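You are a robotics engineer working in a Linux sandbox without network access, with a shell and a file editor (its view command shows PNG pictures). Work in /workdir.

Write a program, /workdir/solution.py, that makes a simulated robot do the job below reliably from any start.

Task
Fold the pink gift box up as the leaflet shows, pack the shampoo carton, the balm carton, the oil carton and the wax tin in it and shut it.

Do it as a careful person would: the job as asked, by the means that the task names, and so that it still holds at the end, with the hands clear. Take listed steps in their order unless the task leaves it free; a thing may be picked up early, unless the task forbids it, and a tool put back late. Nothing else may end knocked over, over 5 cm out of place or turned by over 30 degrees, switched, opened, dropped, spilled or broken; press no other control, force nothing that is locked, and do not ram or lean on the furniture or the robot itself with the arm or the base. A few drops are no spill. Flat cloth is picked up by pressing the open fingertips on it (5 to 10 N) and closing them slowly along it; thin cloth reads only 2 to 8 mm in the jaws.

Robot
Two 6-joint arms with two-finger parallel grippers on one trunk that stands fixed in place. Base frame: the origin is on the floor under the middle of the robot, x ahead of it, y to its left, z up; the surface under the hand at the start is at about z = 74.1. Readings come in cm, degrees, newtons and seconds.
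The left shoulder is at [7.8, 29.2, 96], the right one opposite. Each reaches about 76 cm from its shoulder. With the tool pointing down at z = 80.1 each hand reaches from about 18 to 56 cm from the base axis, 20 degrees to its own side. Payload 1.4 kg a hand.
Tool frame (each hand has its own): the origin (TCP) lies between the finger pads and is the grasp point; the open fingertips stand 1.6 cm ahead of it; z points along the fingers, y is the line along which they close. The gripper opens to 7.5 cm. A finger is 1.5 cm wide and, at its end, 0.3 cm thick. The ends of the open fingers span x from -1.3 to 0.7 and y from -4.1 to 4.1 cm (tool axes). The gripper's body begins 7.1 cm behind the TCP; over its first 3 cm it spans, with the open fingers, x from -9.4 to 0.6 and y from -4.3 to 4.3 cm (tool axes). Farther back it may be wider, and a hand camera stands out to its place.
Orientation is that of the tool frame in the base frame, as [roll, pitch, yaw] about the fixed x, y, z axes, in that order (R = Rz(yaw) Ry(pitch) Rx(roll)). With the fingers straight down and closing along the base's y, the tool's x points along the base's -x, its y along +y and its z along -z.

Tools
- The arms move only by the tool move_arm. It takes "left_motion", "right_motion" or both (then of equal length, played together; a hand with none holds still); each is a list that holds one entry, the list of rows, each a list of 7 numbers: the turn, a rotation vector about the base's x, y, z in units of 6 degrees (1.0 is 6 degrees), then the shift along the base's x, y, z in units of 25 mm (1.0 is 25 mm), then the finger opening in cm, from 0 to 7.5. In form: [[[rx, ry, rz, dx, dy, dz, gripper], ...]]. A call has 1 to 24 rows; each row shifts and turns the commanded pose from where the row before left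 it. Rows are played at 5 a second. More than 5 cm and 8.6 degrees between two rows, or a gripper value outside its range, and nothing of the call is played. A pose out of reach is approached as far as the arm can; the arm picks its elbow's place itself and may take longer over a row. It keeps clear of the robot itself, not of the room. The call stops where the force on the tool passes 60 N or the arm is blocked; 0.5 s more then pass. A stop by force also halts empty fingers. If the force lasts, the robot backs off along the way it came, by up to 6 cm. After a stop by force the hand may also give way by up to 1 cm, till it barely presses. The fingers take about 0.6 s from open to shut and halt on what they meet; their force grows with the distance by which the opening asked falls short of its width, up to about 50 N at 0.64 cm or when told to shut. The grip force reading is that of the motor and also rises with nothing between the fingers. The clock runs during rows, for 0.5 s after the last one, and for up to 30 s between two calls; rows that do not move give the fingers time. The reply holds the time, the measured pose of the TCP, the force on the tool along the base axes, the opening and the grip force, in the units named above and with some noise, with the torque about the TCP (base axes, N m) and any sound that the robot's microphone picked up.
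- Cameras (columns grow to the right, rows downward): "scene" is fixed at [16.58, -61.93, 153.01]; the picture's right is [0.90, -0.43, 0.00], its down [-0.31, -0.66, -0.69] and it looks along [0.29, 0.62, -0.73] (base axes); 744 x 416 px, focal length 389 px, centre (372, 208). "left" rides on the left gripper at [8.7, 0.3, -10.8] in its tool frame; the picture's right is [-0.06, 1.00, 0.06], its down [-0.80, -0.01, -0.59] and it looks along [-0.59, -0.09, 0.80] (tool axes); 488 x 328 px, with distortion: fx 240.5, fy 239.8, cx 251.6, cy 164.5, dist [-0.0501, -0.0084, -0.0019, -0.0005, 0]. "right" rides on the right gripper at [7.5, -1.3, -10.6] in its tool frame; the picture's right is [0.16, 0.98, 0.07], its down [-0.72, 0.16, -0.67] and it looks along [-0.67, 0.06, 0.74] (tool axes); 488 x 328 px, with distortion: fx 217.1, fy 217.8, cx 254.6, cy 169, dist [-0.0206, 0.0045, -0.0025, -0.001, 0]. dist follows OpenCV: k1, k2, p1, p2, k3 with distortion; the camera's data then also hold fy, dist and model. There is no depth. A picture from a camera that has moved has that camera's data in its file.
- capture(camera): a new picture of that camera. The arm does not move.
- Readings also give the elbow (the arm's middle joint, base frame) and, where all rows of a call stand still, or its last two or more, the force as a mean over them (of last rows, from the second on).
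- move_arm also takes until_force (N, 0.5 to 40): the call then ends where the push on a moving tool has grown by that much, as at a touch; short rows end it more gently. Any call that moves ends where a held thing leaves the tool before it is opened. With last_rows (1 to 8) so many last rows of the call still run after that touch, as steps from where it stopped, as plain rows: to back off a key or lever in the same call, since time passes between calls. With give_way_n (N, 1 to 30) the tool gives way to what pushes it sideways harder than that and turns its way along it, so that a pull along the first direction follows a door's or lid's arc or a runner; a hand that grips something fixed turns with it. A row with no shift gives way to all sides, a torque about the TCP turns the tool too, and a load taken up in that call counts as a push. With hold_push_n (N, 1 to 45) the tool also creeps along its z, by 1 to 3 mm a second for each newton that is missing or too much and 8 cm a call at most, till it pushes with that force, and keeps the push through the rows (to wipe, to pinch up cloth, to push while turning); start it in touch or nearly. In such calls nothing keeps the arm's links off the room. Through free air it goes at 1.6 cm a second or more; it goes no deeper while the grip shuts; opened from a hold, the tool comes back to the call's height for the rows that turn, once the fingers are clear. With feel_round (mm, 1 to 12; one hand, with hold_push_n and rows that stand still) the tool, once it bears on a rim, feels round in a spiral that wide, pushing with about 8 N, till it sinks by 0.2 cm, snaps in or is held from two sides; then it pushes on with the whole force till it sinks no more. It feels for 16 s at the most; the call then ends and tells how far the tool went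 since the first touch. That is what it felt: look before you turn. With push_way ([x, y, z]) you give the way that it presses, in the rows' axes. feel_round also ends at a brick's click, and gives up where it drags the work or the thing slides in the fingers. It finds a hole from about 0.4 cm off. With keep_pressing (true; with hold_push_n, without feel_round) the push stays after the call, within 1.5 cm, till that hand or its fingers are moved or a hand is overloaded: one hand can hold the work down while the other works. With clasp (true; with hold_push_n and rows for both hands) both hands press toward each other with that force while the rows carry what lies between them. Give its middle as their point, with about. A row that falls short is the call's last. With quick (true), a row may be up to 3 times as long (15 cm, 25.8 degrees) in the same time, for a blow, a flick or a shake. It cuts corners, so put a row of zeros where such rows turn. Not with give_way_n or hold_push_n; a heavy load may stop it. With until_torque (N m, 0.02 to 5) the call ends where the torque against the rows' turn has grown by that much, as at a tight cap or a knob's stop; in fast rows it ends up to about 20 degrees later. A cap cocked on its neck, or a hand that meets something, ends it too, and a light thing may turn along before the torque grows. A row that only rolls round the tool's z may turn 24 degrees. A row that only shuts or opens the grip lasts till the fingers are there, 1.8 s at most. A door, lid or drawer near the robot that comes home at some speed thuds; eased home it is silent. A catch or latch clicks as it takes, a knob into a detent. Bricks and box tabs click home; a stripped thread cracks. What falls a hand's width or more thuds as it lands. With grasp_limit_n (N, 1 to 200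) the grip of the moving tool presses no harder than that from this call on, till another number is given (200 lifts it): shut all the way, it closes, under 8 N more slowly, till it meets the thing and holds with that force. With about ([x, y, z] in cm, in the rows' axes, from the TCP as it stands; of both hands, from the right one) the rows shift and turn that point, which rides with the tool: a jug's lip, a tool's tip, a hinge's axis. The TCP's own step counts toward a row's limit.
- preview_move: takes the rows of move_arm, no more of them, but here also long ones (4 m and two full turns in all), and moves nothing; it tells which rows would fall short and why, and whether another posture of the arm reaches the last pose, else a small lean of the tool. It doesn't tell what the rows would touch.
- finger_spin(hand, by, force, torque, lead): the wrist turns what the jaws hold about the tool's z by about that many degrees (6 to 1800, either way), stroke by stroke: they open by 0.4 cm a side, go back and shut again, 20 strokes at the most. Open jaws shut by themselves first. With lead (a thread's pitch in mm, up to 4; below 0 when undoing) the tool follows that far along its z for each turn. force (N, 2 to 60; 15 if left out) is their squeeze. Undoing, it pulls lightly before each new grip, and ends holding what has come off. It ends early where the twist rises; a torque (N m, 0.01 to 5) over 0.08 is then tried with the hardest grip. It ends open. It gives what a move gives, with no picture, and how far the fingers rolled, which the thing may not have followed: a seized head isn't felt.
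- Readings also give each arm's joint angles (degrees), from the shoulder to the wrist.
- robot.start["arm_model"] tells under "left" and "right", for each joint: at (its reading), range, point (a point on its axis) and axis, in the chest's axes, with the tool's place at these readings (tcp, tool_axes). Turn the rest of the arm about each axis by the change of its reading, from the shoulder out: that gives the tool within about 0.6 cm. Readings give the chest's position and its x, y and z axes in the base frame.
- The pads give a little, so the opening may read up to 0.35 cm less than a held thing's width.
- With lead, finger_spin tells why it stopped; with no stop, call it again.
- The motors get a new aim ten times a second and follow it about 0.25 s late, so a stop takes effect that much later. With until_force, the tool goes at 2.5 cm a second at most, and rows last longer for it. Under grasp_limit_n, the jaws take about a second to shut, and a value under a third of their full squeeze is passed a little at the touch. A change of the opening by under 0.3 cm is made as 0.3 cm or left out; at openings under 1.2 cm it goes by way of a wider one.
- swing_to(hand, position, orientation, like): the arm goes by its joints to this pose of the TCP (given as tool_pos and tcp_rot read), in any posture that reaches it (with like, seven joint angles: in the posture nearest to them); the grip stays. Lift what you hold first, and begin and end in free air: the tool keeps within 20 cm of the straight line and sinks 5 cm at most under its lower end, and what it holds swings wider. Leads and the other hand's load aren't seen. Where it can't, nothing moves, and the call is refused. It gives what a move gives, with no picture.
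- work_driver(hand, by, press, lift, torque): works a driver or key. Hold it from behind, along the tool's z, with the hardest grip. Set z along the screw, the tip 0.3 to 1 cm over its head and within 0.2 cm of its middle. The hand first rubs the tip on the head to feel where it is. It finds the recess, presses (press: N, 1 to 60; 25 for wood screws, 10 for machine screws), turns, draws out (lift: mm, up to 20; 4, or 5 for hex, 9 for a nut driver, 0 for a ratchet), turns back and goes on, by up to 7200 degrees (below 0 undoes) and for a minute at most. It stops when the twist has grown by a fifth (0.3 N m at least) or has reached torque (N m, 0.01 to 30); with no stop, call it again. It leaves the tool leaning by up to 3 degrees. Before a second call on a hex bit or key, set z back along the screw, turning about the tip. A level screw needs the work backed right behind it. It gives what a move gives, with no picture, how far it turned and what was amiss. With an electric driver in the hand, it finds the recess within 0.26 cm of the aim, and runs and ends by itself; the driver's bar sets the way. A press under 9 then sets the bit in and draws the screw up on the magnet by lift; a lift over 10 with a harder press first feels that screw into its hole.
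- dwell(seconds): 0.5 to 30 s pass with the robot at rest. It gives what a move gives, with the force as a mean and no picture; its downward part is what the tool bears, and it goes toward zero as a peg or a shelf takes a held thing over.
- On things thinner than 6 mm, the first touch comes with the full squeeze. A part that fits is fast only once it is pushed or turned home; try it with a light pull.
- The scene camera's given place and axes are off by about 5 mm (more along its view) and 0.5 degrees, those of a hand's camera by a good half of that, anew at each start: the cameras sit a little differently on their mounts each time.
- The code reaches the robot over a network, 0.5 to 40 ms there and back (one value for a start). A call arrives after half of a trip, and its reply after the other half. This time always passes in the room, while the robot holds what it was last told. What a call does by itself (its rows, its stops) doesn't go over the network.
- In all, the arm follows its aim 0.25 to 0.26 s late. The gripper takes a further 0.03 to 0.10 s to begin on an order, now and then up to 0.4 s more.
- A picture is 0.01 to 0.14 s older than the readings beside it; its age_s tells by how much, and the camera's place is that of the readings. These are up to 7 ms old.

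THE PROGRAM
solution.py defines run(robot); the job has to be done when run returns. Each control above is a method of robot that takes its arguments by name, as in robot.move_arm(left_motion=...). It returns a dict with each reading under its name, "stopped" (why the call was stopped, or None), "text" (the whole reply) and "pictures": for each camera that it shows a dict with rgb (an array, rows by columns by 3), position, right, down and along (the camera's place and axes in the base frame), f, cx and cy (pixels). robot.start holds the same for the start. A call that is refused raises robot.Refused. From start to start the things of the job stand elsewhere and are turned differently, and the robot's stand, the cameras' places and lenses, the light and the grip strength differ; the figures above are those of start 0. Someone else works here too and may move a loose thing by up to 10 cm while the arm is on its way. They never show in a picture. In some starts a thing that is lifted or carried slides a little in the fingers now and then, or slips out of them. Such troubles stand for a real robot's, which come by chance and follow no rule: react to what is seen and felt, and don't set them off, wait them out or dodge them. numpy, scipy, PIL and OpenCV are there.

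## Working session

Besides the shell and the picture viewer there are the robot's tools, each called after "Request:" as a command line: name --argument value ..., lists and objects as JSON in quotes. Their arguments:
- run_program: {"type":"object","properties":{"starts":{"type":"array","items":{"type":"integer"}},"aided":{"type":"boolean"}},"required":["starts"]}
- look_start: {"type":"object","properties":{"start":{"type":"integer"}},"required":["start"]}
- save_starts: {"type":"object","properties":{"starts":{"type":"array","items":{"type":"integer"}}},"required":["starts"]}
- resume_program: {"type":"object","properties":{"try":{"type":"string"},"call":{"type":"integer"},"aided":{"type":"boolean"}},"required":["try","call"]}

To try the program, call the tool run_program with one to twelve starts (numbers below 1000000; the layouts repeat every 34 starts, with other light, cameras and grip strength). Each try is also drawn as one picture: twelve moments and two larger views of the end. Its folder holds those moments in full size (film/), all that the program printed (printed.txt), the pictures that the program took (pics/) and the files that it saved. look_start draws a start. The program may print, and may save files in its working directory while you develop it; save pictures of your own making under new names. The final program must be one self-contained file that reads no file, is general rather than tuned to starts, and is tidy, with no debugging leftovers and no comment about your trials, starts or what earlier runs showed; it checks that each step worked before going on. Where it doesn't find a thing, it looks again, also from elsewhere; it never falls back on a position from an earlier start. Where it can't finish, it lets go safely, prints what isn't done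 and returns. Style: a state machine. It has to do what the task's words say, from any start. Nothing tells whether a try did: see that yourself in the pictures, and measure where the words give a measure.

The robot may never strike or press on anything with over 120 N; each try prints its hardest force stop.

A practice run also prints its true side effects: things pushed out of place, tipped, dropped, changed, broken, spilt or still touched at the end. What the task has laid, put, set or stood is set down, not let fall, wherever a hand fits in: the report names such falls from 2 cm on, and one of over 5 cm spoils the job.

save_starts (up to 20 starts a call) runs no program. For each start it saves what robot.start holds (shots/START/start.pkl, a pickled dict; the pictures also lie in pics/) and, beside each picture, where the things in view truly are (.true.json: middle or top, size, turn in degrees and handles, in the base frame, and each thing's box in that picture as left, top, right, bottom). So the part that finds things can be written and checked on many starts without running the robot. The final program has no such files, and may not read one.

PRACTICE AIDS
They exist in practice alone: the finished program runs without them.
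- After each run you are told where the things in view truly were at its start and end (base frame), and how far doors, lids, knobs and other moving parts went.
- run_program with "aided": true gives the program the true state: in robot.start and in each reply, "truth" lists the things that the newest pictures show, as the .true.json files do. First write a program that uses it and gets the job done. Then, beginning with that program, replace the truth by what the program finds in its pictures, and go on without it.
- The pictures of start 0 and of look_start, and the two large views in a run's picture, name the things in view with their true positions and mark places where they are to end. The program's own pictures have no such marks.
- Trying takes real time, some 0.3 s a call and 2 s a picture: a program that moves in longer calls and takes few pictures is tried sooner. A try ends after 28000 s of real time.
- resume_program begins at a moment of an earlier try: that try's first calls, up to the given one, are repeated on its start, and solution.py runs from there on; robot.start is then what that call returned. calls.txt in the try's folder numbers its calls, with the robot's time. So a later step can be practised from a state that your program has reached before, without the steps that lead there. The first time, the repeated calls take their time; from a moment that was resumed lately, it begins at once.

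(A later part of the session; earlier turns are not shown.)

```bash
cd /workdir && wc -l src/*.py && cat src/h_job.py
```

```text
   194 src/a_geom.py
   120 src/b_blank.py
   164 src/c_view.py
   295 src/d_world.py
    81 src/e_goods.py
   412 src/e_rig.py
   243 src/f_pack.py
   680 src/g_fold.py
   411 src/h_job.py
    57 src/i_run.py
  2657 total


# ---------------------------------------------------------------- the job

FRONT_RANGES = {"front": (0, 96), "rim&inner": (0, 92)}
LID_RANGES = {"back": (0, 92), "lid": (0, 96)}
BACK_EARS = ("back ear+", "back ear-")
AJAR = 73   # from this angle of the lid on, its flap is in the box
TUCKS = (("flap", 110, 50, 45), ("wing+", 178, 89, 83), ("wing-", 178, 89, 83))   # bent over to, to stay at, at least


def ears_of(side):
    return "front ear" + side[-1], "back ear" + side[-1]


class Job(Folder):
    """The steps of the job. Each looks what is left to do, does it and checks it, or raises a Setback."""

    unsure = frozenset()   # the creases on which work was broken off
    shifted = ()   # each try at shifting a packed good: which good, and away from which wall

    def survey(self):
        """Finds the blank, the table's edge and the goods, and measures the arms' errors against the blank."""
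        world = self.world
        views = [self.picture(camera) for camera in CAMERAS]
        if world.find_box(views, np.arange(-180, 180, 4)) < 0.45 or world.observe(views, {}) < 0.6:
            self.park()
            raise Setback("the blank is not in view")
        for hand, (turn, height) in itertools.product(HANDS, ((-40, 13), (20, 9), (-90, 9))):
            place = (np.clip(world.x[0] - 7, 33, 38), 9 * SIDE[hand], world.x[2] + height)
            self.alone(hand, Step(tool_at(rot(EZ, turn * SIDE[hand]) @ DOWN, place), 3.0))
            views.append(self.picture(hand))
            world.sight_fingers(views[-1], self.arms[hand].width)
            world.observe(views[-1:], {})
        self.park()
        world.find_table(views + self.look())
        self.seek_goods(KINDS, views)

    def crease(self, stance, top, goal, least):
        """Works a flap over in pinches, each up to the top angle, till it stays at the goal or gains no more."""
        world, name, place = self.world, stance.crease, self.world.x[:2].copy()
        if name in self.unsure:
            self.doubts = {name: (0, 102)}
            self.gauge(stance)
        self.unsure |= {name}
        for _ in range(14):
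            before = world.angle(name)
            self.doubts = {name: (0, 36 if before < 7 else min(goal + 36, 102))}
            if name in SIDES and before > 50:
                self.doubts = {name: (32, 96), "&".join(ears_of(name)): (-52, 0)}
            if before >= goal:
                break
            if norm(world.x[:2] - place) > 3.5:
                raise Setback("the box has crept away")
            if before < 7:
                self.crack(stance, flap_length(name), 2.7)
                self.gauge(stance)
                self.count_slip(world.angle(name) < 4)
            else:
                self.ratchet(stance, flap_length(name), top)
                self.gauge(stance)
            if least < world.angle(name) < before + 1.5:
                break
        if world.angle(name) < least:
            raise Setback(f"the {name.strip('+-')} does not stay up")
        self.unsure -= {name}

    def fold_sides(self):
        """Folds up the sides, first the one that the hands can best get at."""
        for _ in range(4):
            names = [name for name in SIDES if name in self.unsure
                     or self.world.angle(name) < 78 and max(map(self.world.angle, ears_of(name))) < 35]
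            if not names:
                return
            stance, = self.arrange(lambda: max((self.best(self.flap_options(name, (0, -3, 3, -6, 6))) for name in names),
                                               key=lambda plan: plan[0]), 7, -2)
            self.alone(stance.hand, stance.step(flap_length(stance.crease) - 7, 0, 0, WIDE, INNER))
            self.look_again()
            self.crease(stance, 172, 86, 78)
            self.lift(stance.hand)
        if min(map(self.world.angle, SIDES)) < 74:
            raise Setback("a side does not stay up")

    def fold_ears(self):
        for name in ears_of("side+") + ears_of("side-"):
            self.doubts = {name: (-60, 102)}
            for _ in range(4):
                if self.world.angle(name) >= 84:
                    break
                stance, hold = self.ear_stance(name)
                self.take_hold(hold, stance.hand, stance.poke(-42), 17)
                if self.world.angle(name) < 35:
                    self.poke_ear(stance)
                    self.lift(stance.hand)
                    self.inspect()
                if self.world.angle(name) > 15:
                    self.turn_ear(stance, 178)
                    self.lift(stance.hand)
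                self.release(hold)
                self.inspect()
            if self.world.angle(name) < 78:
                raise Setback("an ear does not stay in")

    def fold_front(self):
        world, self.doubts = self.world, FRONT_RANGES
        if not self.tabs_clicked() and world.angle("front") < 80:
            if world.angle("front") + self.front_roll() < 18:
                stance, = self.arrange(lambda: self.best(self.flap_options("rim", (0, -1.5, 1.5), 5.07, False)))
                self.alone(stance.hand, stance.step(-2, 0, 0, WIDE, INNER))
                self.crack(stance, 5.07, 3.4)
                self.gauge(stance)
                self.count_slip(world.angle("front") + self.front_roll() < 4)
                self.lift(stance.hand)
            stance, hold = self.front_stance()
            outside = stance.scoop(11, 0).raised(11)
            self.take_hold(hold, stance.hand, stance.step(2, 11, 0, 3), 26)
            self.gauge(stance, outside)
            if self.front_roll() < 42 or world.angle("front") < 8:
                self.scoop_front(stance)
                self.curl_front(stance)
                self.gauge(stance, outside)
            if self.front_roll() < 38 or world.angle("front") < 6:
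                raise Setback("the front wall did not come up")
            self.roll_front(stance)
            self.seat_front(stance)
            self.lift(stance.hand)
            self.release(hold)
            self.inspect()
        for x, most in ((0, 22), (-4, 26), (4, 30)):
            if not self.tabs_clicked() and world.angle("front") >= 80:
                self.press_tabs(x, most)
        if not self.tabs_clicked():
            raise Setback("the tabs have not clicked home")
        self.doubts = {}
        for name, angle in {"front": 89.5, "rim": 80, "inner": 99}.items():
            world.expect(name, angle)
        for name in (*SIDES, "front ear+", "front ear-"):
            world.expect(name, 89.3)

    def raise_back(self):
        world = self.world
        if world.angle("flap") < 18 or "flap" in self.unsure:
            stance, = self.arrange(lambda: self.best(self.flap_options("flap", (0, -3, 3), whole=False)))
            self.alone(stance.hand, stance.step(-3, 0, 0, WIDE, INNER))
            self.crease(stance, 55, 18, 18)
            self.lift(stance.hand)

        def plan():
            raised = panel_blocks(world.poses(changes={"back": 90, "lid": 22}))
            return self.choose(self.lid_options(23.6, 0), self.holds([(x, y) for x in (0, -3, 3) for y in (-3, -1.5)], raised[5:7], grip=3.0))

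        stance, hold = self.arrange(plan, 7, -7.5)
        arm, self.doubts = self.arms[stance.hand], LID_RANGES
        self.take_hold(hold, stance.hand, stance.heave(26.6, 0), 14)
        self.raise_lid(stance, "flap", 32)
        stood = world.angle("back") > 70
        arm.go(stance.heave(8.8, 76), stance.heave(14, 56), stance.heave(22, 40), stance.heave(28, 25))
        self.inspect()
        self.lift(stance.hand)
        self.release(hold)
        self.inspect()
        if not stood:
            raise Setback("the back wall did not come up")

    def fold_tucks(self):
        """The wings must stand by themselves to pass the sides. The flap is to keep its spring, which holds the lid."""
        world = self.world

        def holds():
            return self.rim_holds((0, -4, 4), 12) if world.packed else self.holds([(x, y) for x in (0, -3, 3) for y in (-3, 0)])

        for name, top, goal, least in TUCKS:
            if world.packed and self.lid_angle() < AJAR:
                self.doubts = {name: (0, 130)}
                self.overlook()
            if world.packed and world.angle("lid") > 30:   # such a lid can't be pressed flat again
                continue
            if world.angle(name) < least or name in self.unsure:
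                stance, hold = self.arrange(lambda: self.choose(self.flap_options(name, (0, -2, 2)), holds()))
                self.take_hold(hold, stance.hand, self.on_lid(stance, world.angle("back")), 12)
                self.bear_down(stance)
                self.crease(stance, top, goal, least)
                world.expect("back", 25, 5)
                self.lift(stance.hand)
                self.release(hold)
                self.doubts = LID_RANGES
                self.inspect()

    def unpacked(self):
        return [name for name in KINDS if name not in self.world.packed]

    def pack(self):
        world = self.world
        for name in self.unpacked():
            for _ in range(3):
                self.seek_goods([name])
                if name not in world.goods:
                    raise Setback(f"the {name} is not in view")
                good = world.goods[name]
                if self.best(self.grasps(good, 1.6))[0] > -4:
                    break
                self.draw_near(good)
            else:
                raise Setback(f"the {name} can't be taken")

            def plan():
                pairs = itertools.product(self.grasps(world.goods.get(name, good), 1.6), self.grasps(self.slot(good)[0], 0))
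                return max(((self.comfort(a[0]) + self.comfort(b[0] + 1) - a[1], a[4], b[4]) for a, b in pairs
                            if (a[4].hand, a[4].lean) == (b[4].hand, b[4].lean) and b[0] > 0.1),
                           key=lambda pair: pair[0], default=(-np.inf, None, None))

            take, put = self.arrange(plan, 8)
            self.pick(world.goods.get(name, good), take)
            self.stow(put)
        if self.lid_angle() < 0:
            self.make_way()

    def take_stock(self):
        """Looks how the back ears stand, and whether the goods still lie where they were put."""
        world, self.doubts = self.world, dict.fromkeys(BACK_EARS, (54, 98))
        views = sorted(self.overlook(), key=lambda view: view.T[2, 3])
        for name, good in list(world.packed.items()):
            sights = [self.sight(view, good.moved(world.box())) for view in views]
            seen = [sight.moved(inv(world.box())) for sight in sights if sight]
            if not seen:
                del world.packed[name]
            elif min(norm(sight.place() - good.place()) for sight in seen[:2]) > 0.6:
                world.packed[name] = seen[0]
        if self.unpacked():
            raise Setback(f"the {self.unpacked()[0]} is not in its place")

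    def make_way(self):
        """Pushes goods out of the way of the wings and the flap, and the back ears out of the way of the back wall."""
        world = self.world
        self.take_stock()
        for _, name, wall in itertools.product(range(2), KINDS, ("front", *SIDES)):
            good = world.packed[name].moved(inv(crease_frame(wall)))
            out, along, _ = max(good.corners(), key=lambda corner: corner[0])
            if out > (-1.65 if wall == "front" else -1.25) and self.shifted.count((name, wall)) < 2:
                self.shifted += ((name, wall),)
                if wall == "front":
                    self.shove_back(name, out + 2)
                else:
                    self.spread(wall, np.clip((along + good.place()[1]) / 2, -4.5, 4.5))
                self.take_stock()
        for _ in range(3):
            name = min(BACK_EARS, key=world.angle)
            if world.angle(name) <= 83:
                self.tuck_ear(name)
                self.take_stock()

    def lid_angle(self):
        return self.world.angle("back") + self.world.angle("lid") - 90

    def shut(self):
        """One hand stops the box at its front while the other brings the lid down; then the first tucks the flap in."""
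        self.doubts = LID_RANGES

        def plan(along):   # the hands face each other, or they would turn the box
            fronts = self.rank([(cost + 0.3 * abs(along), s.hand, [
                s.stop(0.6, 0.2), s.stop(4, 10), s.step(-1.5, 7, -40, 0.2, INNER), s.flush(0, 12)], s)
                for cost, s in self.stances("front", [-along], (-12, 4, 20, 35))], self.loose(), self.standing("back"))
            return self.choose(self.lid_options(20, 90, [along]), fronts)

        back, front = self.arrange(lambda: max(map(plan, (0, -2, 2)), key=lambda pair: pair[0]), 13.5, -7.5)
        self.travel(**{back.hand: self.over(back.heave(26, 0)), front.hand: front.stop(4, 8)})
        self.look_again()
        if self.lid_angle() < AJAR:
            self.swing_lid(back, front)
            self.tuck_flap(back, front)
        flush = self.press_flush(self.arms[back.hand], front.as_aimed(self.arms[front.hand]))
        if not flush or not self.is_shut():
            raise Setback("the lid does not stay shut")

    def swing_lid(self, back, front):
        """Stands the back wall up and brings the lid over the box, which the other hand keeps from sliding."""
        pusher, tucker = self.arms[back.hand], self.arms[front.hand]
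        tucker.settle(front.stop(1.5, 1))
        tucker.go(front.stop(0.6, 0.6), front.stop(0.6, 0.2, 6))
        if self.lid_angle() < 20:
            self.raise_lid(back, "lid", 28.16)
            if self.world.angle("back") < 70:
                raise Setback("the back wall did not come up")
            pusher.go(back.heave(8.8, 80), back.heave(8.8, 56), back.heave(12.2, 56), speed=0.8)
            pusher.go(*[back.heave(12.2, angle, 1.5) for angle in (75, 92, 105)], speed=0.5)
        else:
            self.travel(**{back.hand: self.over(back.lower(30))})
            pusher.go(back.lower(30))
        pusher.go(*[back.lower(angle, 2.2) for angle in (40, 48, 56, 66)], speed=0.5)
        for name in BACK_EARS:
            self.world.expect(name, 91)
        tucker.relax()
        tucker.glide(front.stop(3.5, 2), front.stop(4, 9))

    def is_shut(self):
        return self.lid_angle() > 84

    def set_ajar(self, back, aim):
        """Lowers the lid till its flap hangs just over the rim, and tells at what angle the hand aims for that."""
        pusher = self.arms[back.hand]
        for _ in range(4):
            self.world.loosen_box(0.6, 2)
            self.look_again(doubts={"back": (88, 88), "lid": (30, 85)})
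            if abs(self.lid_angle() - 66) < 3:
                break
            aim += np.clip(0.9 * (66 - self.lid_angle()), -8, 8)
            pusher.go(back.as_aimed(pusher).lower(aim, 2.2), speed=0.4)
        if abs(self.lid_angle() - 66) > 7:
            raise Setback("the lid does not come down")
        return aim

    def bend_flap(self, back, front, aim, lower):
        """One hand braces the lid's hinge while the other bends the flap in. Tells the lid's angle and the two forces."""
        world, pusher, tucker = self.world, self.arms[back.hand], self.arms[front.hand]
        tucker.settle(front.tuck(self.lid_angle(), world.angle("flap") - 10).raised(1.2))
        self.look([front.hand])
        lid, push, spare, lag = self.lid_angle() + lower, 1.0, 2.5, 0.0
        tucker.settle(front.tuck(lid, world.angle("flap") - 15))
        for bends in ((*np.linspace(world.angle("flap"), 104, 5)[1:], 104), (104, 104)):
            back, front = back.as_aimed(pusher), front.as_aimed(tucker)
            for flap in bends:
                step = front.tuck(lid, flap, push)
                tucker.go(step.raised(-lag)._replace(force=step.force), speed=0.4)
                lag = np.clip(lag + 0.7 * tucker.miss(step)[2], 0, 1)
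                push = np.clip(push + 3 * tucker.miss(step) @ front.frame()[:3, 0] + (flap < 100), 1, 11)
                spare = np.clip(spare - 3 * pusher.miss(back.lower(aim)) @ back.frame()[:3, 0], 2, 8)
                pusher.go(back.lower(aim, 0.7, max(push - spare, 0)))
            world.loosen_box(0.4, 1)
            world.expect("lid", world.angle("lid"), 4)
            self.look_again(doubts={"flap": (40, 120)})
        return lid, push, max(push - spare, 0)

    def tuck_flap(self, back, front):
        """Bends the flap in, anew from another place on it if the finger slid off, and draws it down into the box."""
        world, pusher, tucker = self.world, self.arms[back.hand], self.arms[front.hand]
        aim, rest = 66, world.angle("flap")
        for lower in (1.5, 3, 0):
            aim = self.set_ajar(back, aim)
            offset = self.lid_angle() - back.lowered(pusher)
            lid, push, brace = self.bend_flap(back, front, aim, lower)
            back, front = back.as_aimed(pusher), front.as_aimed(tucker)
            if world.angle("flap") >= 85:
                break
            tucker.go(front.tuck(lid, 90, push / 2), speed=0.4)
            pusher.go(back.lower(aim, 2.2), speed=0.4)
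            tucker.glide(front.tuck(lid, 80), front.tuck(lid, rest - 25), front.stop(4, 9), speed=0.6)
            world.expect("flap", rest, 4)
        else:
            raise Setback("the flap does not bend in")
        angle, down, stalls = lid - lower, 2.2, 0
        while angle < 79 and down < 13 and (lid < 78 or stalls < 2):
            pusher.go(back.lower(angle - offset + 3, down, brace), speed=0.3, rest=1)
            before, angle = angle, back.lowered(pusher) + offset
            stalls = stalls + 1 if 72 < angle < before + 0.8 else 0
            down = max(down + np.interp(angle - before, (0.6, 1.5, 2.5, 4), (1.4, 0, 0, -1.4)), 2.2)
            lid = np.clip(angle + max(lower, 1), lid, 78)   # farther ahead of the lid, the finger would slip off the flap's edge
            tucker.go(front.tuck(lid, 107 + 2 * stalls, push + 0.3 * stalls, 1), speed=0.4)
        entered = angle >= 75
        pusher.go(back.lower(angle - offset + 2, min(down, 4)) if entered else pusher.here(), speed=0.5)
        tucker.go(front.tuck(lid - 2, 92), front.tuck(lid - 4, 50), speed=0.4)
        if not entered:
            tucker.glide(front.stop(4, 9), speed=0.6)
            raise Setback("the flap does not go in")
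        pusher.go(back.lower(84 - offset, 2.2), speed=0.3)

    def press_flush(self, pusher, front):
        """Presses the lid home with one finger, till the other one bears on the rim; tells whether it got there."""
        world, tucker = self.world, self.arms[front.hand]
        tucker.glide(front.stop(1.5, 11), front.flush(5.5))
        world.loosen_box(0.6, 2)
        world.expect("flap", 90)
        self.look(doubts={"lid": (70, 92)})
        if self.lid_angle() < 83:
            self.look(doubts={"flap": (30, 110)})
            if world.angle("flap") < 72:
                raise Setback("the flap has sprung out")
        tucker.settle(front.flush(1.5 + LID * cos(self.lid_angle())))
        tucker.go(front.flush(1), front.flush(0, 10), speed=0.4, rest=1)
        flush = tucker.miss(front.flush(0))[2] < 0.9
        pusher.relax()
        pusher.glide(*[pusher.here()._replace(grip=WIDE).raised(rise) for rise in (0.4, 5)], speed=0.5)
        tucker.relax()
        self.lift(front.hand)
        world.loosen_box(0.6, 2)
        self.inspect()
        return flush

    def clear_up(self):
        self.park()
        self.look(doubts=LID_RANGES)

    def recover(self):
        """Lets go gently, clears the hands, and looks how things stand."""
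        self.chosen, self.failed = [], self.failed + self.chosen
        for arm in self.arms.values():
            arm.relax()
        for arm in self.arms.values():
            if arm.carried and arm.width > arm.carried.size[1] - 0.9:
                self.set_down(arm)
            arm.carried = None
            arm.go(arm.here()._replace(grip=min(arm.width + 3.5, WIDE)), speed=0.5, grasp_limit_n=200)
        for hand in sorted(HANDS, key=lambda hand: -self.arms[hand].place()[2, 3]):
            self.lift(hand)
        self.park()
        self.world.loosen_box(1.5, 4)
        self.look(doubts=LID_RANGES if self.world.angle("back") > 3 else self.doubts)
        if self.doubts:
            views = self.overlook()
            for side in SIDES if self.world.match < 0.7 and not self.tabs_clicked() else ():
                self.world.update(views, {side: (0, 96)})
        self.seek_goods(self.unpacked())
```

```bash
cd /workdir && cat src/i_run.py && cat mk.py && ls runs/136_start61 runs/136_start61/pics | tail -40; cat runs/136_start61/printed.txt
```

```text
# ---------------------------------------------------------------- the state machine

class State(enum.Enum):
    """The states in their order: what each is for, its step, and how often that may be tried."""
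    SURVEY = ("find the blank", Job.survey, 3)
    SIDES = ("fold up the sides", Job.fold_sides, 10)
    EARS = ("turn in the ears", Job.fold_ears, 5)
    FRONT = ("roll the front wall over and click its tabs home", Job.fold_front, 8)
    BACK = ("fold up the back wall", Job.raise_back, 6)
    TUCKS = ("fold the wings and the flap", Job.fold_tucks, 8)
    PACK = ("pack the goods", Job.pack, 10)
    SHUT = ("shut the lid", Job.shut, 5)
    CLEAR = ("take the hands clear", Job.clear_up, 3)
    DONE = ("", None, 0)

    def __init__(self, purpose, step, tries):
        self.purpose, self.step, self.tries = purpose, step, tries

    def onward(self):
        """This state and those after it."""
        return list(State)[list(State).index(self):]


RETREAT = {State.EARS: State.SIDES, State.SHUT: State.TUCKS}   # after a setback, what is checked again first


def attempt(job, step):
    """Takes a step, and tells whether it worked."""
    try:
        step(job)
        return True
    except (Setback, job.robot.Refused) as trouble:
        print("Setback:", trouble)
        return False


def work(job, state):
    failures = dict.fromkeys(State, 0)
    while state is not State.DONE and failures[state] < state.tries:
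        if not attempt(job, state.step):
            failures[state] += 1
            any(attempt(job, Job.recover) for _ in range(3))
            if failures[state] < state.tries:
                state = RETREAT.get(state, state)
        elif state is State.CLEAR and not job.is_shut():
            state = State.SHUT
            failures[state] += 1
        else:
            state = state.onward()[1]
    return state


def run(robot):
    left = work(Job(robot), State.SURVEY).onward()[:-1]
    print("Not done: " + "; ".join(state.purpose for state in left) if left else "The box is folded, packed and shut.")
#!/usr/bin/env python3
import sys,glob,zlib,base64,py_compile,pickle
s="".join(open(f).read() for f in sorted(glob.glob('/workdir/src/[a-z]_*.py')))
if len(sys.argv)>1:
    s+=open('/workdir/dev/hook.py').read()+open('/workdir/dev/xl.py').read();ck=None
    if len(sys.argv)>2:
        d=glob.glob('/workdir/runs/%s*'%sys.argv[2]);d=min(d,key=len)
        ck=pickle.load(open(d+'/looks.pkl','rb'))[int(sys.argv[3])]['ck'] if sys.argv[3].isdigit() else open(d+'/ck_%s.pkl'%sys.argv[3],'rb').read()
        print(d.split('/')[-1],'call',pickle.loads(ck)['calls']);ck=base64.b64encode(zlib.compress(ck))
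    s+="CK = %r\nSTART = %r\n"%(ck,sys.argv[4] if len(sys.argv)>4 else "SURVEY")+open('/workdir/dev/%s.py'%sys.argv[1]).read()
open('/workdir/solution.py','w').write(s);py_compile.compile('/workdir/solution.py',doraise=True)
import os
if os.environ.get('U'): s=s.replace('Dev.until = None\n','Dev.until = %r\n'%os.environ['U']);open('/workdir/solution.py','w').write(s)
exec(compile(s,'solution.py','exec'),{'__name__':'x'})
929_left.json
929_left.png
935_left.json
935_left.png
939_left.json
939_left.png
953_left.json
953_left.png
954_scene.json
954_scene.png
955_left.json
955_left.png
956_right.json
956_right.png
957_scene.json
957_scene.png
960_right.json
960_right.png
964_right.json
964_right.png
972_right.json
972_right.png
976_right.json
976_right.png
989_right.json
989_right.png
990_scene.json
990_scene.png
991_left.json
991_left.png
992_right.json
992_right.png
993_scene.json
993_scene.png
996_left.json
996_left.png
997_right.json
997_right.png
998_scene.json
998_scene.png
Setback: the flap does not go in
Setback: the flap does not go in
Setback: the flap does not go in
Setback: the flap does not go in
Setback: the lid does not come down
Not done: shut the lid; take the hands clear
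```

```bash
cd /workdir && ls runs/136_start61; wc -l runs/136_start61/calls.txt; sed -n '1,3p' runs/136_start61/calls.txt; ls runs/136_start61/pics | grep png | sort -n | tail -120 | tr '\n' ' '
```

```text
calls.txt
film
film.png
pics
printed.txt
solution.py
1688 runs/136_start61/calls.txt
1 0.1 s capture
2 0.1 s capture
3 0.2 s capture
1457_left.png 1458_right.png 1459_scene.png 1462_left.png 1463_right.png 1464_scene.png 1465_left.png 1466_right.png 1467_scene.png 1470_left.png 1471_right.png 1472_scene.png 1475_left.png 1476_right.png 1477_scene.png 1480_left.png 1481_right.png 1482_scene.png 1485_left.png 1486_right.png 1487_scene.png 1491_left.png 1492_right.png 1493_scene.png 1496_left.png 1497_right.png 1498_scene.png 1501_left.png 1502_right.png 1503_scene.png 1509_left.png 1510_right.png 1511_scene.png 1518_left.png 1519_right.png 1520_scene.png 1526_left.png 1527_right.png 1528_scene.png 1530_left.png 1531_right.png 1532_scene.png 1534_left.png 1535_right.png 1536_scene.png 1540_right.png 1554_left.png 1555_right.png 1556_scene.png 1561_left.png 1562_right.png 1563_scene.png 1591_left.png 1592_right.png 1593_scene.png 1596_left.png 1597_right.png 1598_scene.png 1601_left.png 1602_right.png 1603_scene.png 1604_left.png 1605_right.png 1606_scene.png 1609_left.png 1610_right.png 1611_scene.png 1614_left.png 1615_right.png 1616_scene.png 1619_left.png 1620_right.png 1621_scene.png 1624_left.png 1625_right.png 1626_scene.png 1629_left.png 1630_right.png 1631_scene.png 1634_left.png 1635_right.png 1636_scene.png 1639_right.png 1640_scene.png 1649_left.png 1650_right.png 1651_scene.png 1654_left.png 1655_right.png 1656_scene.png 1662_left.png 1663_right.png 1664_scene.png 1672_left.png 1673_right.png 1674_scene.png 1680_left.png 1681_right.png 1682_scene.png 1684_left.png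 1685_right.png 1686_scene.png 1688_left.png 1689_right.png 1690_scene.png 1692_left.png 1693_right.png 1694_scene.png 1704_left.png 1705_right.png 1706_scene.png 1709_left.png 1710_right.png 1711_scene.png 1714_left.png 1715_right.png 1716_scene.png 1717_left.png 1718_right.png 1719_scene.png 
```

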